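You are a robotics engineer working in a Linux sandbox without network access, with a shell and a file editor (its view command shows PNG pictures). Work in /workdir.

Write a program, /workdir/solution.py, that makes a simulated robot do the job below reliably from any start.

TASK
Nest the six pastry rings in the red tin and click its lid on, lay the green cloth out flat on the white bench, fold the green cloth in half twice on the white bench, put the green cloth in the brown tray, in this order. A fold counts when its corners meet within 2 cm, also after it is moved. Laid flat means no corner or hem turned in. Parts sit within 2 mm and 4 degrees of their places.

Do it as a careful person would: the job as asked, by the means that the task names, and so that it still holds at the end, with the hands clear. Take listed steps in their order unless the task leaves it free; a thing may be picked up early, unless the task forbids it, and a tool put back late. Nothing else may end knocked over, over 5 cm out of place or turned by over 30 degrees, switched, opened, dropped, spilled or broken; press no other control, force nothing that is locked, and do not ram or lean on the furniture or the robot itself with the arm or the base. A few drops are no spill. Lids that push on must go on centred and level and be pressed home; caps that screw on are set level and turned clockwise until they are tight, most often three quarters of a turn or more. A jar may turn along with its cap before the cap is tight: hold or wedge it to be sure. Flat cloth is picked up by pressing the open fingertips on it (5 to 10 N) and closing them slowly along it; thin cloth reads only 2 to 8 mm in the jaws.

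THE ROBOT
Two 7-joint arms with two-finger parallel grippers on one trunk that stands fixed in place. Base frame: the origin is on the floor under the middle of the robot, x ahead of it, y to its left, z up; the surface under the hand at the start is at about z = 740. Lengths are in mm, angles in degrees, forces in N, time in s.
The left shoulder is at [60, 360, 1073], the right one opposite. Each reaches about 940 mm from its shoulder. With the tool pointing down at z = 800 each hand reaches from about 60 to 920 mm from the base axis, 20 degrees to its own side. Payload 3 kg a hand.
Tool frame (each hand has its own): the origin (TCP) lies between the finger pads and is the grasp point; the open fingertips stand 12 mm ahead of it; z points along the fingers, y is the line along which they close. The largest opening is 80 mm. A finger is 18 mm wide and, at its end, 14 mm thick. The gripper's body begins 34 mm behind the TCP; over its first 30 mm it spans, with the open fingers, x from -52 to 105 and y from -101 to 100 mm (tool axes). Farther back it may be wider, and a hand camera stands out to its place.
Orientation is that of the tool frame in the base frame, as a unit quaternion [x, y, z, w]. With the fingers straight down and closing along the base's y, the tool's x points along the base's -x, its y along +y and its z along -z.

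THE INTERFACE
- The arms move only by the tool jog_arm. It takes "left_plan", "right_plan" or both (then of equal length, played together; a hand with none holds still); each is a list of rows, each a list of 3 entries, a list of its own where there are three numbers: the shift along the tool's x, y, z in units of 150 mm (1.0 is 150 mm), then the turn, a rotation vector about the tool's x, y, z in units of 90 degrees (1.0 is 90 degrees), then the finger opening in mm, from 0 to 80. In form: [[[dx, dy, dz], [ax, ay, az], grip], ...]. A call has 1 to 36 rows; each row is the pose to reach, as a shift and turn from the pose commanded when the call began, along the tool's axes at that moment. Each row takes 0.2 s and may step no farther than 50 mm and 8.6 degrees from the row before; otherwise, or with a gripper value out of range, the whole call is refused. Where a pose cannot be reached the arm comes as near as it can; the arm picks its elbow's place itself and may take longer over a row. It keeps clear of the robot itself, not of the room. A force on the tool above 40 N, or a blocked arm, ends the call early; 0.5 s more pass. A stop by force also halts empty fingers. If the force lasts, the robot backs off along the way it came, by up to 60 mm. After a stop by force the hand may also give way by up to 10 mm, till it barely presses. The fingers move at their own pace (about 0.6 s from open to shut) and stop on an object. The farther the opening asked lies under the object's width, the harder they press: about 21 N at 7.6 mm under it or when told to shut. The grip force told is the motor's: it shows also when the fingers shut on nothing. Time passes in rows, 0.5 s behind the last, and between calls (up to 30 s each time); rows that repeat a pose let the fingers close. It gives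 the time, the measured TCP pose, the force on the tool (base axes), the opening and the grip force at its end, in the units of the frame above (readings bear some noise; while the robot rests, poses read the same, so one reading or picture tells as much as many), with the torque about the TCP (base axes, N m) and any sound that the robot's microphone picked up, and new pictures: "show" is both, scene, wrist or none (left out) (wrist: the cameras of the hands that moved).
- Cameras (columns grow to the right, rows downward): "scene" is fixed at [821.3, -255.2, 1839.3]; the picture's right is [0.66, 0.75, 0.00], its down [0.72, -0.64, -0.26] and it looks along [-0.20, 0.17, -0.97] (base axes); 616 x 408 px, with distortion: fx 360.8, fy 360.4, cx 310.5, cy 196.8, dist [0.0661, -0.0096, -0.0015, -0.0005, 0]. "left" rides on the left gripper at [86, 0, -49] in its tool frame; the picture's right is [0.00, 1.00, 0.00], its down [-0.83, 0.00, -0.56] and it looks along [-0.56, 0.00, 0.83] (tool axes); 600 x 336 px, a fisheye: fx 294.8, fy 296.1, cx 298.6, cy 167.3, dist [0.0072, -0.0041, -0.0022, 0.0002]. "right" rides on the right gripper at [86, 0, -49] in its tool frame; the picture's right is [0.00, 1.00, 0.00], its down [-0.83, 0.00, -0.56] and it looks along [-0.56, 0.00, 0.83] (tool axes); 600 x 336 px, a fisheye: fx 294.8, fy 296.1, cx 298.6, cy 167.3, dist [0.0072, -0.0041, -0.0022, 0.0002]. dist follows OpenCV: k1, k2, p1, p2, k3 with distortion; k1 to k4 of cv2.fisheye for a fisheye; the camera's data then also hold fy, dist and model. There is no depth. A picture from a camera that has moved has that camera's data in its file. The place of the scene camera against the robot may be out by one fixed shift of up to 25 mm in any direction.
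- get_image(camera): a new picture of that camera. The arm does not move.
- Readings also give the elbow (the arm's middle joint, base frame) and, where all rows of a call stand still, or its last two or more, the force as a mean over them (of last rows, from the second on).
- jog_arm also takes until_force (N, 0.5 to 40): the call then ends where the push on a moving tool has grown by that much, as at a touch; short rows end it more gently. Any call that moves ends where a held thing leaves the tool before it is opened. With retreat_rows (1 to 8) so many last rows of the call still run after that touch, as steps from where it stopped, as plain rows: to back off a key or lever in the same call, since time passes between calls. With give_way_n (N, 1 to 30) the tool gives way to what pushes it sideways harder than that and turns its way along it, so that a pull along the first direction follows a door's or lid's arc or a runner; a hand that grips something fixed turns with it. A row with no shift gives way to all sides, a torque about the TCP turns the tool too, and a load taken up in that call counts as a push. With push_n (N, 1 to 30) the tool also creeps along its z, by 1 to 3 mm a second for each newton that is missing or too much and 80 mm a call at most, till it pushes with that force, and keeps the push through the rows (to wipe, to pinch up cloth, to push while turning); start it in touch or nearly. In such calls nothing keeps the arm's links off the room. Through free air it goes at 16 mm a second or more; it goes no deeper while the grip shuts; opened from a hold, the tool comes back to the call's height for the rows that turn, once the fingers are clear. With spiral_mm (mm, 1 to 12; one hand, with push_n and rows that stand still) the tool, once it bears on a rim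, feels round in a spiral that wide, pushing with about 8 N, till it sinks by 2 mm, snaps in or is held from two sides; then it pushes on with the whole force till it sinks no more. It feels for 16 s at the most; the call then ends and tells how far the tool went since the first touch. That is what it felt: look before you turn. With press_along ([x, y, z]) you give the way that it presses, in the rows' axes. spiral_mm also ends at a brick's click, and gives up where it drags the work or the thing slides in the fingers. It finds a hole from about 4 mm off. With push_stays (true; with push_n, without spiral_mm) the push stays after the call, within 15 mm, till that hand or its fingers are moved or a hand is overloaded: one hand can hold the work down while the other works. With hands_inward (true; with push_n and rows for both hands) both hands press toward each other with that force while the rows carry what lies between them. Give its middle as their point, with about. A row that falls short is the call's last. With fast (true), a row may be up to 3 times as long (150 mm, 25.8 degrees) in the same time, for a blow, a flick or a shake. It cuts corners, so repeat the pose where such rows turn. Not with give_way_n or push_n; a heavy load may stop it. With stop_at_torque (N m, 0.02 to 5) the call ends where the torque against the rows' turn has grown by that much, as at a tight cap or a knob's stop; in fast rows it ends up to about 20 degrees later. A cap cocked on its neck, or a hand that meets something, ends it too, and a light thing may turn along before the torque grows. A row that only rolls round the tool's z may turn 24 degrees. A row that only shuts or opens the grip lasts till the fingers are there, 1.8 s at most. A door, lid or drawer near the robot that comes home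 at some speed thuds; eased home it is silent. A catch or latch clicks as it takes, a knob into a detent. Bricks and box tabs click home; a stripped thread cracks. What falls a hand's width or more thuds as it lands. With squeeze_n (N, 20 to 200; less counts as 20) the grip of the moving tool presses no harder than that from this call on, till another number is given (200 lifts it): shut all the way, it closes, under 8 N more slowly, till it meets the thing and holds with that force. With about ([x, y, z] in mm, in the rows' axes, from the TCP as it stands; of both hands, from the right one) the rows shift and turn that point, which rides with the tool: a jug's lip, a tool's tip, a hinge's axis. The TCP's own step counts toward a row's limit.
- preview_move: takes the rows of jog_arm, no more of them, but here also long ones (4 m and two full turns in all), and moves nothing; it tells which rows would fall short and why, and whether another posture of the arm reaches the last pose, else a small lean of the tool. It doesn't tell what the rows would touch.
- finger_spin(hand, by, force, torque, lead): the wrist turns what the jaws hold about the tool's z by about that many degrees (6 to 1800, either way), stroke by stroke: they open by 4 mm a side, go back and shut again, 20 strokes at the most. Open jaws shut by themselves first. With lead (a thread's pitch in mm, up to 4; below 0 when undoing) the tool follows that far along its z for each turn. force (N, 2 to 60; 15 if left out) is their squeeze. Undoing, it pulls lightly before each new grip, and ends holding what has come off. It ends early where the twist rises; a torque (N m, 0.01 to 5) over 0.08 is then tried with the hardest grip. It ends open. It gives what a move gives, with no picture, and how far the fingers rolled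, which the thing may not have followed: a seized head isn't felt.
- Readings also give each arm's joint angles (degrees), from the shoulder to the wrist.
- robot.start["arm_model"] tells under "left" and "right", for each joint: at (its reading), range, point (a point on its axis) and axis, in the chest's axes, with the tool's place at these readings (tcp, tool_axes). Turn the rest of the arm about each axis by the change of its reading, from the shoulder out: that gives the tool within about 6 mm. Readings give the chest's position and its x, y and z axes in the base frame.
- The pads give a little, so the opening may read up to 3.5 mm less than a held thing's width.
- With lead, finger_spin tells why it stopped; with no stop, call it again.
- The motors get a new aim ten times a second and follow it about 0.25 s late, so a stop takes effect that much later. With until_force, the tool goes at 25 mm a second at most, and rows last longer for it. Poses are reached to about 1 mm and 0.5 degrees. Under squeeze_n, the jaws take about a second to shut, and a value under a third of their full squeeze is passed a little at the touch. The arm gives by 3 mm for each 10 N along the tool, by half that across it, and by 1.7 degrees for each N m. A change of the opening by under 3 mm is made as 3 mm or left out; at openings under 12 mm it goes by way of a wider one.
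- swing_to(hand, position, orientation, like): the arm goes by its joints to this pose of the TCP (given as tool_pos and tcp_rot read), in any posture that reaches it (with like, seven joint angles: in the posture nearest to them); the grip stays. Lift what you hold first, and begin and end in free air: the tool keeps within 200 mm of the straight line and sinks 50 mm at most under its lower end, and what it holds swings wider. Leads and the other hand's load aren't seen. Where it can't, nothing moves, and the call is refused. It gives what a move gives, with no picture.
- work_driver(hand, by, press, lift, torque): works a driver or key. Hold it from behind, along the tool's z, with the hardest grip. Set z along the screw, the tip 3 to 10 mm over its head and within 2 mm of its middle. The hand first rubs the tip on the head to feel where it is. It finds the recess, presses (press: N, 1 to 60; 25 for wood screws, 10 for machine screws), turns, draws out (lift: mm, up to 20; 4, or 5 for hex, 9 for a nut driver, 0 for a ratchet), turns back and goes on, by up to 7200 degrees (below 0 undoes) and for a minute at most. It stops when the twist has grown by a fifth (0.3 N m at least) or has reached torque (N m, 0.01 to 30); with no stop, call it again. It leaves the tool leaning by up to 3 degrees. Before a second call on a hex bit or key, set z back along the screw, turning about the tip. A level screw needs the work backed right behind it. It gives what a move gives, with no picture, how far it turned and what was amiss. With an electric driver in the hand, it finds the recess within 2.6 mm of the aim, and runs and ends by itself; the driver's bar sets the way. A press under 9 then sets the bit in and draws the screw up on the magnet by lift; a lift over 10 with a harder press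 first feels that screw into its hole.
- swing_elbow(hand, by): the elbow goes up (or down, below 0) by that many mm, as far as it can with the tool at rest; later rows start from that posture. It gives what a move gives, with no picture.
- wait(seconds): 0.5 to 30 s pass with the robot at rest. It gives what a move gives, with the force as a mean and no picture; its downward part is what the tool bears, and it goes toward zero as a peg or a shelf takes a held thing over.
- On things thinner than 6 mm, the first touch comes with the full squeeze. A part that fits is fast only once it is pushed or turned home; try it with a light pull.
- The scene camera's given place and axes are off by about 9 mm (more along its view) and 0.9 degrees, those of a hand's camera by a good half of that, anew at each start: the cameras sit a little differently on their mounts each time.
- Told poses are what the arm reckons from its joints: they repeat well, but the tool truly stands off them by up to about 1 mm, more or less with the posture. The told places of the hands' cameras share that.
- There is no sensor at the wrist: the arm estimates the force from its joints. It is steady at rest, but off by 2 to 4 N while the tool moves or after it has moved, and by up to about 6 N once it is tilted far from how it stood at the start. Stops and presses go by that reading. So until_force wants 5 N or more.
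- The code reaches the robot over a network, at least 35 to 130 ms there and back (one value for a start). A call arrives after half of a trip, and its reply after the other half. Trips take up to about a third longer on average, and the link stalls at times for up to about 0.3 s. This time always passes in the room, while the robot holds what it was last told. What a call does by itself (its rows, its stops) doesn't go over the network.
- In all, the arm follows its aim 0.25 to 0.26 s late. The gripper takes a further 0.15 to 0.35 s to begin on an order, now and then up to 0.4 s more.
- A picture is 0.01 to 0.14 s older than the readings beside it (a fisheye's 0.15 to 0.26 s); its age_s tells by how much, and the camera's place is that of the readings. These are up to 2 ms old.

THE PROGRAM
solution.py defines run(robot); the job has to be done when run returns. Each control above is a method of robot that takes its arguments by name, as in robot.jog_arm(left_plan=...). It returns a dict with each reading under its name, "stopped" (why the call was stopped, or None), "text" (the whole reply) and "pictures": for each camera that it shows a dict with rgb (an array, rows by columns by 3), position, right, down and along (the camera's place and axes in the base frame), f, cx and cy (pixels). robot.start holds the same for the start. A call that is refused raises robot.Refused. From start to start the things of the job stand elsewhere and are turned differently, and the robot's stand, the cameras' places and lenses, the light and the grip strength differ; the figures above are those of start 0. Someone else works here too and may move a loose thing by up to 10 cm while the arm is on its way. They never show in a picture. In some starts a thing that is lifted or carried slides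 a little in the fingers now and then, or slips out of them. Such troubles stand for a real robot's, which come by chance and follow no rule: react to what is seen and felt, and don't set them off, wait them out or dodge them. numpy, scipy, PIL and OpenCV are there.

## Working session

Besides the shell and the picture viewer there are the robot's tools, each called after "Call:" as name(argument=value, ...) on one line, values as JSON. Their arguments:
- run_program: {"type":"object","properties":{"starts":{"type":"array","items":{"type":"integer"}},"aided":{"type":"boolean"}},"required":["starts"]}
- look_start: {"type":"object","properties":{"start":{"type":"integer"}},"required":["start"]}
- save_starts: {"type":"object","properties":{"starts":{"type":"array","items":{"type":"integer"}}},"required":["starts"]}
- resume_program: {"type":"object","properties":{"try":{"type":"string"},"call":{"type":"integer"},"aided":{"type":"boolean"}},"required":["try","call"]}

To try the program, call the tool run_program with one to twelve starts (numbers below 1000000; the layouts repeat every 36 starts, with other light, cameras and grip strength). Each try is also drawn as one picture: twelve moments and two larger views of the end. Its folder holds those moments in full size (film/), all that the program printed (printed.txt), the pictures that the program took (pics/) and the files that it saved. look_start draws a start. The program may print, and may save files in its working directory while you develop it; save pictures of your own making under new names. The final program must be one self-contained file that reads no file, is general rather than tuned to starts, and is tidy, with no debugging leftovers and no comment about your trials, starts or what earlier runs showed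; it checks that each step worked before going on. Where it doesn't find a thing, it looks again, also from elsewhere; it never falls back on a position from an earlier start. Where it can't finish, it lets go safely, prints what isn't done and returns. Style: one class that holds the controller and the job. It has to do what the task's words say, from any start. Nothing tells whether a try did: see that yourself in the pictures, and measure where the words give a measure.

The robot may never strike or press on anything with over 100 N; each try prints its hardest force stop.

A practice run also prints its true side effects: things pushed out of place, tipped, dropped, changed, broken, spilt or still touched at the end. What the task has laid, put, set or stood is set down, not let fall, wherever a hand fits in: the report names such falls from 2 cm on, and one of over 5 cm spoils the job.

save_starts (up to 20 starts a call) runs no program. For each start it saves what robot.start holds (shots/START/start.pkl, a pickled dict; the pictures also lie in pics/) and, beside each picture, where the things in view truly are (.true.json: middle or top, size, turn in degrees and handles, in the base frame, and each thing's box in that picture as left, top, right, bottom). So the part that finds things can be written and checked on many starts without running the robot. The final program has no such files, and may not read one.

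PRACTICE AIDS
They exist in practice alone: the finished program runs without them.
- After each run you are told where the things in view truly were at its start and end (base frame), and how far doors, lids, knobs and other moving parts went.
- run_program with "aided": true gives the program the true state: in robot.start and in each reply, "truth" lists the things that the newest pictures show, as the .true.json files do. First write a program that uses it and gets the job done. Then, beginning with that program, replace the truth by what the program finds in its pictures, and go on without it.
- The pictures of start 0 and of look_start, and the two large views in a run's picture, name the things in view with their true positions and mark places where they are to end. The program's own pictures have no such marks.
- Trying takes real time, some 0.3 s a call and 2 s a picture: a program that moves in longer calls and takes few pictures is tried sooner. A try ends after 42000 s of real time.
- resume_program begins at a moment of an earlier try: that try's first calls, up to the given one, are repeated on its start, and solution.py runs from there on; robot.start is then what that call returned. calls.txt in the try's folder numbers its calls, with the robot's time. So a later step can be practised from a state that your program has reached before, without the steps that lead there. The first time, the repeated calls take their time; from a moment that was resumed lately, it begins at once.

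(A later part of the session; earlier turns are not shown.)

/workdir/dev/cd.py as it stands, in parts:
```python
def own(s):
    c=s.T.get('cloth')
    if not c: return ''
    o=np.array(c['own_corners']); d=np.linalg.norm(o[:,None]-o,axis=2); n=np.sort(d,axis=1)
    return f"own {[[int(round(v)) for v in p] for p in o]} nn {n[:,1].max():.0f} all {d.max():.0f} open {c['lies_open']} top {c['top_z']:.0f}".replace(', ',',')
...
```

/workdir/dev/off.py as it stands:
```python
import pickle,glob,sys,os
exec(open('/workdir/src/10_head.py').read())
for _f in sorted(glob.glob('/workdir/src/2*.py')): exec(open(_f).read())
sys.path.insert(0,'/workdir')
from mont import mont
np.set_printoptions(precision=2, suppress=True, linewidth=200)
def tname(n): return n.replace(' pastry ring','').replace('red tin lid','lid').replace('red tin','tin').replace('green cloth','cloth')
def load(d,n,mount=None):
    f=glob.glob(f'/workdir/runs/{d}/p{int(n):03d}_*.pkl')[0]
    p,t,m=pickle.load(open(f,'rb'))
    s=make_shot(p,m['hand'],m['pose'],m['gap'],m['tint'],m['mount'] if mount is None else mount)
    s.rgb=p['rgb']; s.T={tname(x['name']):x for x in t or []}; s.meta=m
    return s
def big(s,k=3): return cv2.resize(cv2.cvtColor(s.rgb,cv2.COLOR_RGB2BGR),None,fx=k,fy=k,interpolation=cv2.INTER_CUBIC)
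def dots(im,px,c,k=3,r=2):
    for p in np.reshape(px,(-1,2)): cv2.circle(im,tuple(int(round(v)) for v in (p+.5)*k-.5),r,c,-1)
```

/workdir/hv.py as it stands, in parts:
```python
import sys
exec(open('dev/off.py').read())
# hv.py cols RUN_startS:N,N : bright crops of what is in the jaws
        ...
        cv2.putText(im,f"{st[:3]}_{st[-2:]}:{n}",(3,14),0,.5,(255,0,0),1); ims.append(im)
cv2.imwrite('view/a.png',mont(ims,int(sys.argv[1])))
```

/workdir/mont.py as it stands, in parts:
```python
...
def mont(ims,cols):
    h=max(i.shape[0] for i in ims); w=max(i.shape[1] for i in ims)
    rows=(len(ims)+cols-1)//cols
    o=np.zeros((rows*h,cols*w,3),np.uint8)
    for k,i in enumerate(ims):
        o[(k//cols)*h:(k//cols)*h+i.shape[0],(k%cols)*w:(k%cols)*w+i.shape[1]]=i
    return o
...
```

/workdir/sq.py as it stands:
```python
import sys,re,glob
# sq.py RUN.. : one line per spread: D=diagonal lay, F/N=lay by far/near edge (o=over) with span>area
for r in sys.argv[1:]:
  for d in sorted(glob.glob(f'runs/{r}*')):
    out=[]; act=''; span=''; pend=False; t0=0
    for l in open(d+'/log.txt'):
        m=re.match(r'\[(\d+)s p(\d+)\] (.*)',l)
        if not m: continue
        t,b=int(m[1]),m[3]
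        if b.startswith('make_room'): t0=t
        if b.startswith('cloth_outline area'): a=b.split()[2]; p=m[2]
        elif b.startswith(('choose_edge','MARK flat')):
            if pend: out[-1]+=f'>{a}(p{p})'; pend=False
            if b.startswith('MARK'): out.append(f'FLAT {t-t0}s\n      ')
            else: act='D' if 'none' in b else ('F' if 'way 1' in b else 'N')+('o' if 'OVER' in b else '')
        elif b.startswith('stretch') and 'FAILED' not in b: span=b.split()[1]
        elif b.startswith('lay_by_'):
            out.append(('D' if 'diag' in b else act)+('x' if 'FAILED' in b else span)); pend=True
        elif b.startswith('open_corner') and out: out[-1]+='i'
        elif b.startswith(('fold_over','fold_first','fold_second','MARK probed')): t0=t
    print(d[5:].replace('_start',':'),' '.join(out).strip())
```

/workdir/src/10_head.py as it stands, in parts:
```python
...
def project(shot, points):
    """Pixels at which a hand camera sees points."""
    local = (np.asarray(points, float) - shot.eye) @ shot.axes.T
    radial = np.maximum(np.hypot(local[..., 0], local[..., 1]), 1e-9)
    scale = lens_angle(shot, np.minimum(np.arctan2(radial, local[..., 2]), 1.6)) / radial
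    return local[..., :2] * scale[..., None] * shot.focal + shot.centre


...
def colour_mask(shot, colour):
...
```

```bash
cd /workdir && cat > iv.py <<'E'
import sys
exec(open('dev/off.py').read())
# iv.py cols RUN_startS:N,N : bright crops round the true corner nearest to the view's middle
ims=[]
for it in sys.argv[2:]:
    st,ns=it.split(':')
    for n in ns.split(','):
        s=load(st,n); o=np.array(s.T['cloth']['own_corners'],float); q=project(s,o); k=np.linalg.norm(q-[300,168],axis=1); c=q[k<k.min()+110].mean(axis=0)
        M=np.array([[1.5,0,180-1.5*c[0]],[0,1.5,150-1.5*c[1]]]); im=cv2.warpAffine(s.rgb[...,::-1].astype(np.float32),M,(360,300),flags=cv2.INTER_CUBIC); m=cv2.warpAffine(colour_mask(s,'cloth'),M,(360,300))>.5
        med=np.median(im[m],axis=0); im=np.ascontiguousarray(np.clip((im/med[1])**1.6*130,0,255).astype(np.uint8))
        for p in q: cv2.circle(im,tuple(int(v) for v in M@np.r_[p,1]),2,(0,0,255),-1)
        cv2.putText(im,f"{st[-3:]}:{n}",(3,14),0,.5,(255,0,0),1); ims.append(im)
cv2.imwrite('view/a.png',mont(ims,int(sys.argv[1])))
E
python3 iv.py 4 117_start150:92,93 117_start152:99,100 117_start165:99,100 117_start173:125,126 117_start148:80,81 117_start157:87,88 2>&1 | tail -3
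```

```text
  med=np.median(im[m],axis=0); im=np.ascontiguousarray(np.clip((im/med[1])**1.6*130,0,255).astype(np.uint8))
/workdir/iv.py:10: RuntimeWarning: invalid value encountered in cast
  med=np.median(im[m],axis=0); im=np.ascontiguousarray(np.clip((im/med[1])**1.6*130,0,255).astype(np.uint8))
```

View /workdir/view/a.png

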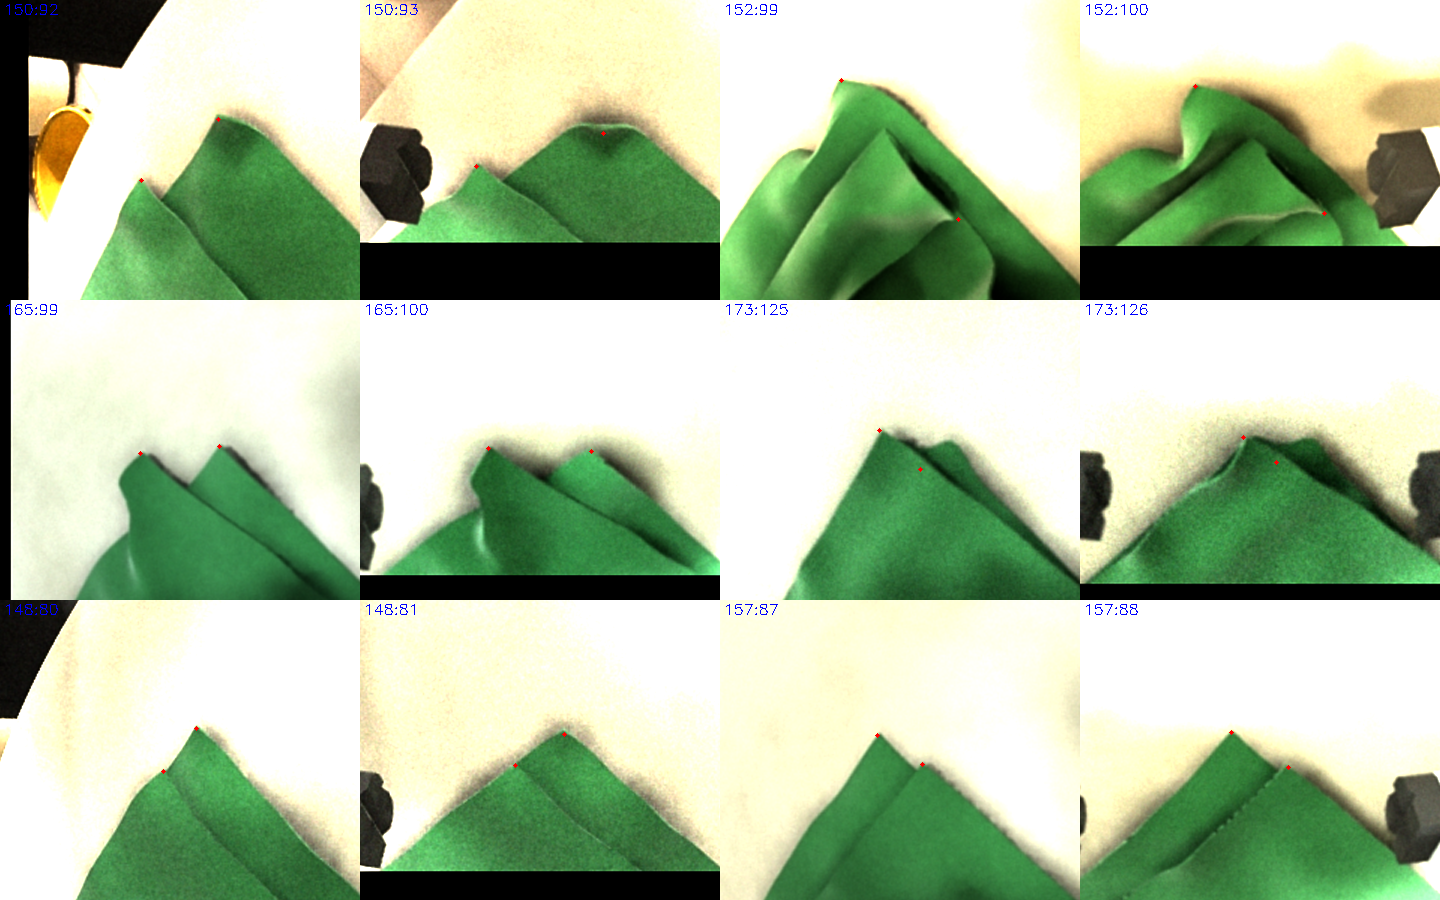

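```bash
cd /workdir; for d in runs/10[3-9]_* runs/11[0-7]_*; do echo "$d $(stat -c %y $d/solution.py | cut -c12-19) $(stat -c %y $d/calls.txt | cut -c12-19) $(grep -h 'END real' $d/log.txt 2>/dev/null | tail -1)"; done | awk -F_ '!s[$1]++'; uptime; ps aux --sort=-rss | head -5 | cut -c1-150; sed -n '/plan 0/,/MARK fold1/p' runs/117_start165/log.txt | cut -c1-200; grep -h -B6 "fold_over FAILED" runs/117_start1{59,73}/log.txt | cut -c1-220
```

```text
runs/103_start3 00:30:16 00:00:00 [795s p95] END real 2098
runs/104_start27 03:28:11 00:00:00 [869s p30] END real 547
runs/105_start27 04:42:10 00:00:00 [878s p39] END real 674
runs/106_start27 05:37:20 00:00:00 [887s p39] END real 854
runs/107_start106 07:18:50 00:00:00 [1261s p129] END real 3210
runs/108_start27 08:41:11 00:00:00 [838s p10] END real 155
runs/109_start27 09:40:59 00:00:00 [859s p9] END real 375
runs/110_start27 09:49:46 00:00:00 [960s p25] END real 824
runs/111_start27 10:05:48 00:00:00 [967s p13] END real 234
runs/112_start110 10:31:46 00:00:00 [1891s p179] END real 11398
runs/113_start116 20:00:30  
runs/114_start122 20:03:44 00:00:00 [231s p39] END real 172
runs/115_start122 20:09:19 00:00:00 [135s p13] END real 64
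runs/116_start122 20:11:09 00:00:00 [161s p16] END real 106
runs/117_start144 20:25:15 00:00:00 [1098s p126] END real 3490
 22:07:02 up 15:04,  0 users,  load average: 0.00, 0.02, 0.00
USER       PID %CPU %MEM    VSZ   RSS TTY      STAT START   TIME COMMAND
root         1  0.3  0.3  66036 14120 ?        S<Ll 07:02   3:23 /process_api --firecracker-init --addr 0.0.0.0:2024 --max-ws-buffer-size 32768 --bloc
agent     4777  0.0  0.1   5944  4876 ?        Ss   07:07   0:00 bash /dev/fd/3
agent    11433  0.0  0.1   7112  4228 ?        R    22:07   0:00 ps aux --sort=-rss
[888s p81] plan 0 174 149
[906s p83] touch left z 755.0 Fz 2 right z 755.4 Fz 1
[912s p83] pinch left [465.4 -95.6 754.4  -6.1  -7.8  -0.3] Fz 10 gap 3.0 right [ 761.5 -130.4  755.1  174.    -7.4   -0.3] Fz 11 gap 3.2
[912s p84]   pinched L[471,298,1] T-L[-31,-407,6] l[823,266,6] t-l[-40,-415,-2] nn 417 top 31
[943s p91]   released L[450,166,1] T-L[-15,-125,12] l[796,118,6] t-l[-18,-105,6] nn 126 top 38
[950s p91] touch left z 755.8 Fz 2 right z 755.1 Fz 0
[962s p92]   ironed L[451,164,1] T-L[-8,-74,13] l[799,116,5] t-l[-17,-41,0] nn 76 top 21
[968s p92] touch left z 756.3 Fz 1 right z 756.9 Fz 2
[976s p93]   ironed L[458,166,1] T-L[1,6,0] l[803,113,7] t-l[-20,26,-3] nn 33 top 16
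[978s p93] fold_over 
[978s p94] MARK fold1 L[458,166,1] T-L[1,6,0] l[803,113,7] t-l[-20,26,-3] nn 33 top 16
[644s p72]   ! right hand out of reach, approached as far as the arm can: row 10 (row 10: joint 1 at its end (1 is at the shoulder); short by 15.0 mm and 1.0 degrees)
[645s p72]   ! right hand out of reach, approached as far as the arm can: row 1 (row 1: joint 1 at its end (1 is at the shoulder); short by 14.0 mm and 1.0 degrees)
[646s p72]   ! right hand out of reach, approached as far as the arm can: row 1 (row 1: joint 1 at its end (1 is at the shoulder); short by 14.0 mm and 1.0 degrees)
[646s p72]   ! right hand out of reach, approached as far as the arm can: row 1 (row 1: joint 1 at its end (1 is at the shoulder); short by 14.0 mm and 1.0 degrees)
[647s p72]   ! right hand out of reach, approached as far as the arm can: row 1 (row 1: joint 1 at its end (1 is at the shoulder); short by 9.0 mm and 1.0 degrees)
[648s p72]   ! right hand out of reach, approached as far as the arm can: row 1 (row 1: joint 1 at its end (1 is at the shoulder); short by 13.0 mm and 1.0 degrees)
[648s p72] fold_over FAILED the hands were held up
--
[712s p77]   ! right hand out of reach, approached as far as the arm can: row 8 (row 8: joint 1 at its end (1 is at the shoulder); short by 14.0 mm and 1.0 degrees)
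[713s p77]   ! right hand out of reach, approached as far as the arm can: row 1 (row 1: joint 1 at its end (1 is at the shoulder); short by 13.0 mm and 1.0 degrees)
[714s p77]   ! right hand out of reach, approached as far as the arm can: row 1 (row 1: joint 1 at its end (1 is at the shoulder); short by 14.0 mm and 1.0 degrees)
[714s p77]   ! right hand out of reach, approached as far as the arm can: row 1 (row 1: joint 1, 2 at its end (1 is at the shoulder); short by 9.0 mm and 1.0 degrees)
[715s p77]   ! right hand out of reach, approached as far as the arm can: row 1 (row 1: joint 1 at its end (1 is at the shoulder); short by 12.0 mm and 1.0 degrees)
[716s p77]   ! right hand out of reach, approached as far as the arm can: row 1 (row 1: joint 1 at its end (1 is at the shoulder); short by 13.0 mm and 1.0 degrees)
[716s p77] fold_over FAILED the hands were held upstat: cannot statx 'runs/113_start116/calls.txt': No such file or directory
```

```bash
cd /workdir && python3 sq.py 117 | cut -c1-420; grep -h "stopped in row\|leant" runs/117_*/log.txt | grep -v "as much as\|grown" | cut -c1-170 | head -20
```

```text
117:144 D489>85(p51) F383>147(p57) N378>156(p61) D548>90(p64) F400>160(p70) N431>165(p73) FLAT 527s
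117:147 D564>97(p47) F430i>164(p53) N431>167(p56) FLAT 290s
       D500>86(p104) F381>148(p109) N381>141(p112) D565
117:148 D542>100(p47) F402i>162(p53) N430i>171(p57) FLAT 336s
       D522>86(p102) F432>134(p107) N332>142(p110) F289>130(p113) D513
117:150 Dx D543>93(p58) F431i>155(p64) N432i>173(p69) FLAT 395s
       Dx>33(p121) D565
117:152 D517>97(p52) F402>148(p58) N349>151(p61) D544>97(p64) F407>166(p70) N432>171(p73) FLAT 536s
       D480>100(p107) D536
117:153 D498>104(p61) D547>95(p66) F392ii>162(p73) Fo401>132(p76) D564>98(p79) F407i>167(p86) FLAT 749s
       Dx D479
117:154 D545>95(p57) F432i>156(p64) N431>169(p67) FLAT 328s
117:157 D565>90(p51) F395>160(p57) N432>171(p61) FLAT 284s
       D546>92(p113) F387ii
117:159 D563>100(p48) F398i>157(p55) N432>169(p59) FLAT 314s
       Dx Dx Dx D565>84(p83) F386i>161(p91) N412>161(p95) D565>95(p98) F400
117:165 D514>96(p56) F386i>169(p62) N431i>171(p66) No432ii>151(p70) N431>171(p73) FLAT 493s
117:173 D564>98(p51) F402i>159(p58) N432i>171(p64) FLAT 370s
       D564>99(p86) F429i>169(p93) Fo432>144(p96) F431>168(p99) FLAT 468s
117:178 D527>60(p52) D516>102(p55) F382ii>161(p62) Fo398>131(p65) Dx D565>57(p69) D564>84(p72) F373>137(p78) N324
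[700s p68]   ! stopped in row 6 (right hand): the held thing left the tool; the commanded pose is now the measured one
[544s p55]   ! stopped in row 6 (left hand): the force on the tool passed its limit at 57 N (the readings are from after the stop); the commanded pose is now the measured
[1047s p109]   ! stopped in row 2 (left hand): the force on the tool passed its limit at 81 N (the readings are from after the stop); the commanded pose is now the measur
[460s p56]   ! stopped in row 4 (left hand): the held thing left the tool; the commanded pose is now the measured one
[1101s p120]   ! stopped in row 3 (left hand): the held thing left the tool; the commanded pose is now the measured one
[1131s p121]   ! stopped in row 9 (right hand): the held thing left the tool; the commanded pose is now the measured one
[419s p51]   ! stopped in row 2 (left hand): the force on the tool passed its limit at 49 N (the readings are from after the stop); the commanded pose is now the measured
[474s p56]   ! stopped in row 7 (left hand): the force on the tool passed its limit at 40 N (the readings are from after the stop); the commanded pose is now the measured
[477s p56]   ! stopped in row 10 (left hand): the force on the tool passed its limit at 76 N (the readings are from after the stop); the commanded pose is now the measure
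[1207s p111]   ! stopped in row 2 (left hand): the force on the tool passed its limit at 58 N (the readings are from after the stop); the commanded pose is now the measur
[279s p44]   ! stopped in row 11 (left hand): the held thing left the tool; the commanded pose is now the measured one
[973s p109]   ! stopped in row 3 (left hand): the held thing left the tool; the commanded pose is now the measured one
[758s p81]   ! stopped in row 4 (right hand): the force on the tool passed its limit at 44 N (the readings are from after the stop); the commanded pose is now the measure
[734s p81]   ! the right forearm leant on something, up to 104 N
[734s p81]   ! stopped in row 9 (right hand): the arm was blocked (forearm on something outside); the commanded pose is now the measured one
[737s p81]   ! the right forearm leant on something, up to 56 N
[737s p81]   ! stopped in row 2 (right hand): the arm was blocked (forearm on something outside); the commanded pose is now the measured one
[740s p81]   ! the right forearm leant on something, up to 18 N
[750s p81]   ! the right forearm leant on something, up to 24 N
[750s p81]   ! stopped in row 2 (right hand): the arm was blocked (forearm on something outside); the commanded pose is now the measured one
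```

```bash
cd /workdir && ls -t dev/*.py | head -12 | xargs; cat dev/m0.py | head -30; head -12 runs/110_start27/log.txt | cut -c1-200; grep -n "MARK\|named\|L\[" runs/110_start27/log.txt | tail -12 | cut -c1-160;  head -3 runs/111_start27/log.txt | cut -c1-200; wc -l runs/11[01]_start27/calls.txt; tail -n2 runs/110_start27/calls.txt; cat dev/queue.txt 2>/dev/null | head -3
```

```text
dev/dev.py dev/n1.py dev/q1.py dev/n0.py dev/h0.py dev/cd.py dev/m1.py dev/m0.py dev/k1.py dev/k0.py dev/crease.py dev/h1.py
def press(s,poses,slide=None,f=10):
    s.grip.update(dict.fromkeys(poses,0.))
    for h in sorted(poses,key=lambda h:SIDE[h]*s.pose(h)[1]): s.travel(h,raised(poses[h],PRESS_Z+48),z=PRESS_Z+48)
    if slide is None: s.touch_down(poses)
    else:
        s.move({h:[raised(p,PRESS_Z+15)] for h,p in poses.items()},speed=80,dwell=1)
        s.move({h:[shifted(raised(p,PRESS_Z+z),k*slide[h]) for z,k in ((11,.2),(7,.6),(4,1),(-4,1))] for h,p in poses.items()},speed=10,until_force=6)
    s.fingers(list(poses),*[0]*7,push_n=f)
    z=[round(s.pose(h)[2]-PRESS_Z,1) for h in poses]; n=named(s); s.lift_hands(list(poses),45); mark(s,'pressed',*z,n,'\n    ->',named(s))
def crease_poses(s,p,n,forward=8,inside=30):
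    line,way=(90.,-1) if n else (180.,1)
    a,b=side_corners(p,line,way),side_corners(p,line,-way); on=unit(sum(b[h]-a[h] for h in HANDS)); line+=wrap(heading(way*on)+90-line)
    f=SimpleNamespace(line=line,onward=on,tilts={LEFT:-8,RIGHT:0 if n==0 else -8})
    return s.hem_poses(f,a,forward,inside),on
def fold1_state(robot):
    s=resumed(robot,27); s.loud=1; s.limit=9999; s.names=dict(T=1,L=2,t=0,l=3); return s
def above(s,poses):
    s.grip.update(dict.fromkeys(poses,0.))
    for h in sorted(poses,key=lambda h:SIDE[h]*s.pose(h)[1]): s.travel(h,raised(poses[h],PRESS_Z+48),z=PRESS_Z+48)
def profile(s,tag,dx=85):
    o=oc(s); L=o[s.names['L']]; s.grip[LEFT]=80.
    p=pose_at(L[:2]+[dx,8],800,-90,-10); n=s.look_from(LEFT,p,z=815).n
    s.go(LEFT,raised(s.pose(LEFT),820)); mark(s,'PROFILE',tag,n,named(s))
def unset(s,opening,by,inside=22):
    o=oc(s); l=o[s.names['l']]; s.grip[LEFT]=opening
    p=pose_at(l[:2]+[50,-inside],PRESS_Z,-90,-8); s.travel(LEFT,raised(p,PRESS_Z+48),z=PRESS_Z+48); s.touch_down({LEFT:p})
    pins={LEFT:direction(0)}; s.rub({LEFT:opening-by},pins); n=s.shoot(LEFT).n; g=s.gap(LEFT); s.rub({LEFT:opening},pins); s.lift_hands([LEFT],45)
    mark(s,'unset',opening,by,n,g,named(s))
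[798s p3] cloth_outline area 88 (400,-150 a88 b4) (760,-157 a86 b6) (761,88 a89 b4) (407,95 a96 b2)
      mid [582.3 -31. ] ax -1 L [359.5 354.1] B [245.  245.2] rough 5 blunt 4
      own [[754,88,748],[409,84,744],[407,95,744],[763,90,741]] nn 12 all 356 open 0.51 top 756
[814s p3] touch left z 758.4 Fz 2 right z 756.8 Fz 2
[822s p4] MARK 18 L[406,86,4] T-L[2,-11,0] l[764,83,1] t-l[-9,-2,6] nn 11 top 16
[828s p4] touch left z 758.5 Fz 2 right z 757.0 Fz 1
[835s p5] MARK 88 L[407,78,5] T-L[0,-12,-2] l[764,77,1] t-l[-9,-2,6] nn 12 top 15
[841s p5] touch left z 758.9 Fz 1 right z 759.1 Fz 1
[848s p6] MARK 158 L[410,74,5] T-L[-3,-12,-3] l[764,74,1] t-l[-9,-2,5] nn 13 top 14
[858s p7] cloth_outline area 88 (404,-170 a90 b3) (765,-172 a84 b5) (762,72 a92 b4) (408,74 a97 b4)
      mid [584.8 -49. ] ax -0 L [361.2 353.7] B [244.6 244.1] rough 4 blunt 4
      own [[755,72,746],[407,62,742],[410,74,745],[764,74,741]] nn 13 all 357 open 0.51 top 754
7:[835s p5] MARK 88 L[407,78,5] T-L[0,-12,-2] l[764,77,1] t-l[-9,-2,6] nn 12 top 15
9:[848s p6] MARK 158 L[410,74,5] T-L[-3,-12,-3] l[764,74,1] t-l[-9,-2,5] nn 13 top 14
17:[868s p10]   ends [765.2  72.7] [ 764.6 -177.1] gaps 73.7 73.9 L[410,74,5] T-L[-3,-12,-3] l[764,74,1] t-l[-9,-2,5] nn 13 top 14
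21:[883s p12]   ends [395.1  77.2] [ 391.3 -166.8] gaps 4.6 4.4 L[399,70,5] T[-2,-12,-3] t[135,6,29] l[148,6,6] all 151 top 66
23:[886s p14]   ends [394.2  77.2] [ 390.4 -166.8] gaps 4.6 4.4 L[399,71,5] T[-2,-12,-3] t[91,6,14] l[114,6,4] all 118 top 51
25:[900s p15] MARK fold2 L[398,72,5] T[-3,-12,-3] t[98,8,4] l[119,2,4] all 123 top 30
28:[913s p16] MARK 0 L[405,72,5] T[-5,-12,-4] t[3,10,0] l[77,-9,24] all 87 top 32
30:[926s p17] MARK 45 L[409,71,2] T[-5,-12,-1] t[3,9,-1] l[14,9,18] all 34 top 20
31:[930s p20] MARK PROFILE 45 19 L[409,71,2] T[-5,-12,-1] t[3,9,-1] l[14,9,18] all 34 top 20
33:[943s p21] MARK -22 L[416,68,2] T[-4,-13,-1] t[3,9,-1] l[14,9,18] all 34 top 22
35:[956s p22] MARK 48 L[420,67,2] T[-4,-12,-1] t[3,9,-1] l[14,10,17] all 34 top 21
36:[960s p25] MARK PROFILE 48 24 L[420,67,2] T[-4,-12,-1] t[3,9,-1] l[14,10,17] all 34 top 21
[932s p2] touch left z 759.0 Fz 4
[939s p4] MARK unset 78.0 14 3 63.8 L[410,71,2] T[-5,-12,0] t[2,9,0] l[12,10,15] all 32 top 19
[945s p5] touch left z 759.2 Fz 2
  523 runs/110_start27/calls.txt
  535 runs/111_start27/calls.txt
 1058 total
522 959.6 s jog_arm
523 959.7 s get_image
```

```bash
cd /workdir; ls; wc -l src/*.py; cat src/30_control.py
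```

```text
__pycache__
build.sh
cv.py
dev
dump.py
fl.py
fr.py
fv.py
gv.py
hv.py
iv.py
kv.py
mb.py
mc.py
mm.py
mont.py
mv.py
mz.py
mz2.py
pics
pk.py
rc.py
runs
shots
sl.py
solution.py
sq.py
src
start0
tl.sh
view
   483 src/10_head.py
   362 src/20_cloth_vision.py
   195 src/30_control.py
   458 src/40_rings.py
    91 src/50_room.py
   403 src/60_cloth.py
   189 src/70_fold.py
    30 src/80_job.py
     4 src/90_run.py
  2215 total


class Job:
    """The robot's controller and the job."""

    def __init__(self, robot):
        self.robot = robot
        self.state = robot.start
        chest = np.array(self.state["chest position"])
        self.shoulder = {h: chest + self.state["arm_model"][h]["point"][0] for h in HANDS}
        self.grip = {hand: 80.0 for hand in HANDS}
        self.mount = {hand: np.zeros(7) for hand in HANDS}
        self.tint = {}
        self.places = {}
        self.nested = []
        self.pile = np.zeros((0, 2))
        self.load = {hand: None for hand in HANDS}
        self.hold = np.zeros(3)
        self.off_centre = {hand: 0.0 for hand in HANDS}
        self.tin_bias = 0.0
        self.snapped = False
        self.near_edge = self.left_edge = None
        self.work = self.cloth = self.tray = self.tray_home = self.tin_home = None

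    # ------------------------------------------------------------ arms

    def pose(self, hand):
        """The hand's pose, with its yaw unwound as far as the wrist is."""
        position = np.array(self.state[hand + "_tool_pos"], float)
        axes = Rotation.from_quat(self.state[hand + "_tcp_rot"]).as_matrix()
        yaw, tilt, roll = Rotation.from_matrix(axes @ DOWN).as_euler("ZYX", degrees=True)
        wound = self.bearing(hand, position) + SIDE[hand] * self.state[hand + "_joint angles"][6]
        return np.r_[position, wound + wrap(yaw - wound), tilt, roll]

    def gap(self, hand):
        return self.state[hand + "_finger_gap"]

    def bearing(self, hand, xy):
        return heading(xy[:2] - self.shoulder[hand][:2])

    def slack(self, hand, pose):
        """How far a pose lies within the arm's reach and the wrist's range; below 0, outside."""
        axis = tool_axes(pose)[:, 2]
        wrist = pose[:3] - 207 * axis - self.shoulder[hand]
        depth = wrist @ axis
        span = np.hypot(np.linalg.norm(wrist - depth * axis) - 88, depth)
        twist = SIDE[hand] * (pose[3] - self.bearing(hand, pose))
        return min(712 - span, span - 245, 2 * (twist + 192), 2 * (110 - twist))

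    def path_slack(self, hand, poses):
        return min(self.slack(hand, a + (b - a) * t) for a, b in zip(poses, poses[1:])
                   for t in np.linspace(0, 1, 9)[1:])

    def lean(self, hand, pose, least=0):
        """This pose, leaning no more than the arm's reach calls for."""
        pivot = across(direction(self.bearing(hand, pose)))
        poses = [turned(pose, pivot, -angle) for angle in (least, 0, 8, 16, 24, 32, 40, 50, 60, -10, -20)]
        return max((pose for pose in poses if pose is poses[1] or underside(pose) > BENCH_Z + 14),
                   key=lambda pose: min(self.slack(hand, pose), 18))

    def move(self, paths, speed=220.0, dwell=0, **options):
        """Takes hands through lists of poses together; tells whether they got there."""
        poses = {hand: [self.pose(hand)] for hand in paths}
        for goals in zip(*paths.values()):
            steps = [goal - poses[hand][-1] for hand, goal in zip(paths, goals)]
            count = int(np.ceil(max(max(np.linalg.norm(step[:3]) / min(0.2 * speed, 48),
                                        (np.linalg.norm(step[3:5]) + abs(step[5])) / 8, 1e-3)
                                    for step in steps)))
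            for hand, step in zip(paths, steps):
                start = poses[hand][-1]
                poses[hand] += [start + step * (i + 1) / count for i in range(count)]
        poses = {hand: rows[1:] + rows[-1:] * dwell for hand, rows in poses.items()}
        for first in range(0, max(len(next(iter(poses.values()))) - 1, 1), 35):
            chunk = {hand: rows[first:first + 36] for hand, rows in poses.items()}
            self.jog({hand: self.rows(hand, rows) for hand, rows in chunk.items()}, **options)
            if self.state["stopped"] or any(np.linalg.norm(self.pose(hand)[:3] - rows[-1][:3]) > 16
                                            for hand, rows in chunk.items()):
                return False
        return True

    def rows(self, hand, poses):
        here = self.pose(hand)
        axes = tool_axes(here)
        return [[((pose[:3] - here[:3]) @ axes / 150).tolist(),
                 (Rotation.from_matrix(axes.T @ tool_axes(pose)).as_rotvec(degrees=True) / 90).tolist(),
                 self.grip[hand]] for pose in poses]

    def jog(self, plans, **options):
        try:
            self.state = self.robot.jog_arm(**{h + "_plan": rows for h, rows in plans.items()}, **options)
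        except self.robot.Refused as refusal:
            raise Failed(f"a move was refused: {refusal}") from refusal
        self.snapped |= any(line.startswith("heard") and ("snap" in line or "click" in line)
                            for line in self.state["text"].splitlines())

    def go(self, hand, *poses, **options):
        return self.move({hand: poses}, **options)

    def settle(self, hand, pose):
        """Goes to a pose close by, as exactly as the arm can."""
        for _ in range(3):
            self.go(hand, pose, speed=120, dwell=1)
            if np.linalg.norm(self.pose(hand)[:2] - pose[:2]) < 0.4:
                break

    def fingers(self, hands, *openings, **options):
        """Takes the fingers through these openings while the hands stand still."""
        openings = [float(np.clip(opening, 0, 80)) for opening in openings]
        self.jog({hand: [[[0, 0, 0], [0, 0, 0], opening] for opening in openings] for hand in hands},
                 **options)
        self.grip.update({hand: openings[-1] for hand in hands})

    def route(self, hand, start, goal, z):
        """Poses that lead from start to goal at the height z or above, within reach."""
        ends = [raised(start, max(start[2], z)), raised(goal, max(goal[2], z))]
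        routes = [ends]
        bearings = [self.bearing(hand, end) for end in ends]
        for radius in (560, 460, 660):
            easy = [np.r_[self.shoulder[hand][:2] + radius * direction(bearing), end[2:]]
                    for bearing, end in zip(bearings, ends)]
            routes.append([ends[0], *easy, ends[1]])
        return max(routes, key=lambda poses: min(self.path_slack(hand, poses), 0)) + [goal]

    def travel(self, hand, goal, z=SAFE_Z, **options):
        self.raise_elbow(hand)
        poses = self.route(hand, self.pose(hand), goal, z)
        moving = [b for a, b in zip([self.pose(hand)] + poses, poses) if np.abs(b - a).max() > 1]
        return self.go(hand, *(moving or [goal]), **options)

    def retreat(self, hand):
        """Takes a hand to its resting place, round the other one; tells whether it got there."""
        rest, here = pose_at([400, SIDE[hand] * 470], 1060), self.pose(hand)
        if np.linalg.norm(here - rest) > 10:
            apart = SIDE[hand] * (here[1] - self.pose(OTHER[hand])[1])
            if apart < 200:
                clear = raised(here, max(here[2], SAFE_Z))
                self.go(hand, *(self.lean(hand, shifted(clear, [0, SIDE[hand] * by])) for by in (0, 260 - apart)))
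            if not self.travel(hand, rest):
                return False
            self.straighten(hand)
        return True

    def park(self, hand):
        """Takes a hand out of the other's way."""
        if not self.retreat(hand) and self.grip[OTHER[hand]] > 5:
            self.retreat(OTHER[hand])
            self.retreat(hand)

    def has_wandered(self, hand):
        """Whether an arm's elbow has gone off to a side."""
        joints = self.state[hand + "_joint angles"]
        return abs(joints[2]) > 45 or abs(joints[4]) > 60

    def raise_elbow(self, hand):
        """Keeps the forearm off the bench."""
        if self.has_wandered(hand) and self.state[hand + "_elbow"][2] < 1120:
            with suppress(self.robot.Refused):
                self.state = self.robot.swing_elbow(hand=hand, by=250.0)

    def straighten(self, hand):
        """Brings the elbow back on top, by way of free air."""
        if self.has_wandered(hand):
            pose = self.pose(hand)
            bearing = self.bearing(hand, pose)
            like = [-SIDE[hand] * bearing, 0, 0, 135, 0, 45, SIDE[hand] * (pose[3] - bearing)]
            with suppress(self.robot.Refused):
                self.state = self.robot.swing_to(
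                    hand=hand, position=pose[:3].tolist(),
                    orientation=self.state[hand + "_tcp_rot"], like=[float(q) for q in like])

    # ------------------------------------------------------------ cameras

    def shoot(self, hand):
        picture = self.robot.get_image(camera=hand)["pictures"][hand]
        if hand not in self.tint:
            self.tint[hand] = bench_tint(picture["rgb"])
        return make_shot(picture, hand, self.pose(hand), self.gap(hand), self.tint[hand], self.mount[hand])

    def look_from(self, hand, pose, z=SAFE_Z):
        self.travel(hand, pose, z, dwell=3)
        return self.shoot(hand)

    def view_pose(self, hand, xy, height, yaw=0.0):
        """A pose within reach from which the camera, about this high, has xy in mid view."""
        for tilt in (30, 20, 10, 0, -10):
            pose = pose_at(xy, BENCH_Z, yaw, tilt)
            axes = tool_axes(pose)
            ray = axes @ unit([-0.5, 0.0, 0.866])
            pose[:3] += ray * height / ray[2] - axes @ CAMERA
            if self.slack(hand, pose) > 15:
                return pose
        middle = self.shoulder[hand][:2] + 520 * direction(self.bearing(hand, pose))
        if np.linalg.norm(middle - xy) < 30:
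            return pose_at(middle, 1000, 0, 20)
        return self.view_pose(hand, xy + 30 * unit(middle - xy), height, yaw)
```

```bash
cd /workdir; cat src/70_fold.py
```

```text
    # ------------------------------------------------------------ folding and stowing the cloth

    def hem_poses(self, fold, tips, forward, inside=22.0, height=0.0):
        """Poses that close square to a hem, so far on from its corners and so far inside them.

        They lean as the reach calls for, and high above the bench they keep the wrists apart.
        """
        def best(hand):
            xy = tips[hand] + forward * fold.onward + inside * inward(fold.line, hand, 90)
            poses = [turned(pose_at(xy, PRESS_Z + height, fold.line - 90 - SIDE[hand] * 90, tilt), direction(180),
                            SIDE[hand] * np.clip(height / 5 - 16, 0, 15)) for tilt in (-8, 0, 8, 16, -16, 24, 30)]
            return max(poses, key=lambda pose: min(6, self.slack(hand, pose), self.slack(hand, shifted(pose, 30 * fold.onward))))

        return {hand: best(hand) for hand in HANDS}

    def plan_fold(self, points, number):
        """The corners that are taken for a fold, and those onto which they go; None if out of reach.

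        The first fold goes to the left, and its hem is drawn nearer as the cloth is lifted.
        The second fold goes toward the robot.
        """
        line, way = (90.0, -1) if number else (180.0, 1)
        taken, base = (side_corners(points, line, side) for side in (way, -way))
        onward = unit(sum(base[hand] - taken[hand] for hand in HANDS))
        hem_y = HEM_Y - 0.5 * max(0, (taken[RIGHT][0] + base[RIGHT][0]) / 2 - 785)
        fold = SimpleNamespace(
            number=number, line=line + wrap(heading(way * onward) + 90 - line), way=way, onward=onward,
            points=points, taken=taken, base=base, drawn=0 if number else max(0, base[RIGHT][1] - hem_y))
        stations = self.hem_poses(fold, taken, RIDGE), self.hem_poses(fold, base, -fold.drawn - 95)
        return fold if all(self.is_free(pose[:2]) and self.slack(hand, pose) > 3
                           for poses in stations for hand, pose in poses.items()) else None

    def inspect(self, points, side, expected=None):
        """Looks closely at the cloth's near (1) or far (-1) left corner; gives stacks of tips that it may well have."""
        tip = side_corners(points, 90.0, side)[LEFT]
        yaw, corners = wrap(fit_rectangle(points).axis, 90) - 90 + 45 * side, []
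        expected = np.array([[*tip, BENCH_Z]]) if expected is None else expected
        self.park(RIGHT)
        self.grip[LEFT] = 80.0
        for turn, slope in ((80, 0.55), (180, 0.35), (-80, 0.55)):
            pose = pose_at(tip + slope * CLOSE * direction(yaw + turn), BENCH_Z + CLOSE, yaw, 27)
            pose = self.lean(LEFT, shifted(pose, -tool_axes(pose) @ CAMERA))
            with suppress(Failed):
                corners.append(corner_near(self.look_from(LEFT, pose, pose[2]), tip, direction(yaw), 35, extent=112))
        if len(corners) < 2:
            raise Failed("a corner of the cloth is not where it should be")
        moved = drift(corners[0], expected)
        return likely_stacks(corners, expected + moved * (np.linalg.norm(moved) > 25))

    def follow(self, fold, shots, stacks, side, reach):
        """Stacks of tips at the rear (1) or front (-1) corners, shifted to where pictures show them."""
        shifts = {}
        for hand, shot in shots.items():
            with suppress(Failed):
                way = inward(fold.line, hand, 90 - 45 * side)
                shifts[hand] = drift(corner_near(shot, apex(stacks[hand][:, :2], way), way, reach), stacks[hand])
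        if not shifts:
            raise Failed("the corners of the cloth are not where they should be")
        return {hand: stacks[hand] + shifts.get(hand, sum(shifts.values())) for hand in HANDS}

    def fold_over(self, fold, taken, base):
        """Pinches up a ridge along one hem, turns that half over like a page, and irons the hem open.

        It is given the stacks of tips for each hand, and gives those that should result.  The first fold's
        upper layer is set a little toward the robot, as it will take the shorter way round the second fold.
        """
        def poses(short, height, inside=-1):
            """The hands' poses, as far apart as they are, when the hem would come so far short of its goal."""
            goals = {hand: base[hand].mean(axis=0)[:2] for hand in HANDS}
            shift = np.mean([goals[hand] - starts[hand] for hand in watching], axis=0) + aside
            places = {hand: held[hand] + shift for hand in HANDS}
            places = {hand: xy + ((goals[hand] - xy) @ fold.onward - flaps[hand]) * fold.onward for hand, xy in places.items()}
            return self.hem_poses(fold, places, -short, inside, height)

        watching, aside = HANDS[:2 - fold.number], (0 if fold.number else 6.5) * direction(fold.line)
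        shots = self.hover(self.hem_poses(fold, fold.taken, RIDGE), fold.points, RIDGE_OPENING)
        taken = self.follow(fold, shots, taken, fold.way, 25)
        tips = {hand: apex(taken[hand][:, :2], inward(fold.line, hand, 90 - 45 * fold.way)) for hand in HANDS}
        self.pinch(self.hem_poses(fold, tips, RIDGE), dict.fromkeys(HANDS, fold.onward))
        held = {hand: self.pose(hand)[:2] for hand in HANDS}
        starts = {hand: taken[hand].mean(axis=0)[:2] for hand in HANDS}
        flaps = {hand: (held[hand] - starts[hand]) @ fold.onward + CURLS[fold.number] for hand in HANDS}
        base = {hand: base[hand] - np.r_[fold.drawn * fold.onward, 0] for hand in HANDS}
        for steps, reach in PAGE_TURNS[fold.number]:
            stations = [poses(*step) for step in steps]
            arrived = any(self.move({hand: [station[hand] for station in path] for hand in HANDS}, speed=80, dwell=3)
                          for path in (stations, stations[-1:]))
            self.check_hold(HANDS, arrived or reach)
            if arrived and reach:
                base = self.follow(fold, {hand: self.shoot(hand) for hand in watching}, base, -fold.way, reach)
        self.fingers(HANDS, 15, 30, 40, 40)
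        self.lift_hands(HANDS, 50)
        for behind in (50, 5):
            self.iron(poses(behind, 0, 4), fold.onward)
        self.move({hand: [self.lean(hand, shifted(self.pose(hand), [0, SIDE[hand] * 110, 60]))] for hand in HANDS})
        self.cloth = sum(base.values()).mean(axis=0)[:2] / 2 - (BREADTH if fold.number else LENGTH) / 4 * fold.onward
        return {hand: stacked(base[hand], taken[hand], fold.onward, aside, CREEPS[fold.number]) for hand in watching}

    def halve(self, points, number, near, far):
        """Makes the first or the second fold, given the stacks of tips on the cloth's left; gives those to expect."""
        fold = self.plan_fold(points, number)
        if fold is None:
            raise Failed("the cloth is out of reach")
        taken, base = ({hand: np.array([[*tips[hand], BENCH_Z + 4 + 4 * number]]) for hand in HANDS}
                       for tips in (fold.taken, fold.base))
        if number:
            return self.fold_over(fold, {**taken, LEFT: far}, {**base, LEFT: near})
        return self.fold_over(fold, taken, {LEFT: near, RIGHT: far})

    def fold_twice(self, points):
        """Folds the flat cloth twice; gives its outline, unless the corners do not seem to meet.

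        The less time is left for another attempt, the less sure of that it has to be.
        """
        stacks = [self.inspect(points, side) for side in (1, -1)]
        for number in (0, 1):
            expected = self.halve(points, number, *(stack.mean(axis=0) for stack in stacks))
            points = self.see_cloth()
            stacks = [self.inspect(points, SIDE[hand], tips) for hand, tips in expected.items()]
            chance = lies_folded(points, number + 1) * min(np.mean(breadth_of(stack) < MEETING) for stack in stacks)
            if chance < np.interp(PATIENCE - self.state["clock"], (200, 600, 2000), (0, 0.4, 0.7)):
                raise Failed("the corners of the cloth do not meet")
        if chance < 0.4:
            print("Not done well: the corners of the folded cloth seem to lie over 2 cm apart.")
        return points

    def fold_cloth(self):
        """Spreads the cloth and folds it twice, anew if a fold turns out badly; gives its outline."""
        for afresh in cycle((False, False, True)):
            points = self.spread(afresh)
            with suppress(Failed):
                return self.fold_twice(points)
            self.put_down()

    def scoop(self, tip, line):
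        """With the right hand, pins the folded cloth near its closed corner and pushes the far crease up against the pin."""
        back, opening = direction(line + 90), 46.0

        def over(tip):
            return pose_at(tip + (SCOOP_PIN[0] - opening / 2) * back + SCOOP_PIN[1] * direction(line), PRESS_Z, line)

        self.grip[RIGHT] = opening
        shot = self.look_from(RIGHT, self.lean(RIGHT, raised(over(tip), 840)))
        tip = corner_near(shot, tip, inward(line, RIGHT, 135), 30, BENCH_Z + 8).tip
        self.touch_down({RIGHT: turned(over(tip), across(back), -4)})
        self.rub({RIGHT: 0.0}, {RIGHT: back}, -12)
        self.check_hold([RIGHT], not self.state["stopped"])

    def draw_in(self, points):
        """Takes the folded cloth at its closed corner, where all layers hang together, and draws it over the tray's rim."""
        self.scoop(*far_right_corner(points))
        start = self.pose(RIGHT)[:2]
        end = self.tray.middle + closed_corner(self.tray.axis)
        for steps in (((0.03, 70), (0.4, 70)), ((0.7, 66), (0.9, 40), (1.0, 15))):
            path = [self.lean(RIGHT, pose_at(start + share * (end - start), PRESS_Z + height, self.tray.axis))
                    for share, height in steps]
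            self.check_hold([RIGHT], self.go(RIGHT, *path, speed=70))
        self.cloth = self.tray.middle

    def free_right_hand(self):
        self.fingers([RIGHT], 14, 26, 26)
        self.go(RIGHT, shifted(self.pose(RIGHT), np.r_[10 * direction(self.tray.axis - 90), 8]), speed=40)
        self.lift_hands([RIGHT])

    def stow(self, points):
        """Sets the tray corner to corner with the folded cloth and draws that into it."""
        for _ in range(5):
            middle, line = fit_rectangle(points).middle, far_right_corner(points)[1]
            if max(depth_in(self.tray.corners, xy) for xy in points) < 0:
                self.slide_tray(middle + 3.4 * closed_corner(line), line)
                points = self.see_cloth()
            with suppress(Failed):
                self.draw_in(points)
            self.free_right_hand()
            points = self.see_cloth(330, TRAY_FLOOR_Z + 5)
            if not measures(fit_rectangle(points, snap=0), LENGTH / 2 - 9, BREADTH / 2, 30):
                break
            if min(depth_in(self.tray.corners, xy) for xy in points) > 3:
                return
        raise Failed("the cloth does not come to lie neatly in the tray")

    def cloth_to_tray(self):
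        """Folds the cloth and puts it in the tray; begins again if it comes undone on the way."""
        for _ in range(2):
            with suppress(Failed):
                return self.stow(self.fold_cloth())
            self.slide_tray(*self.tray_home)
        return self.stow(self.fold_cloth())
```

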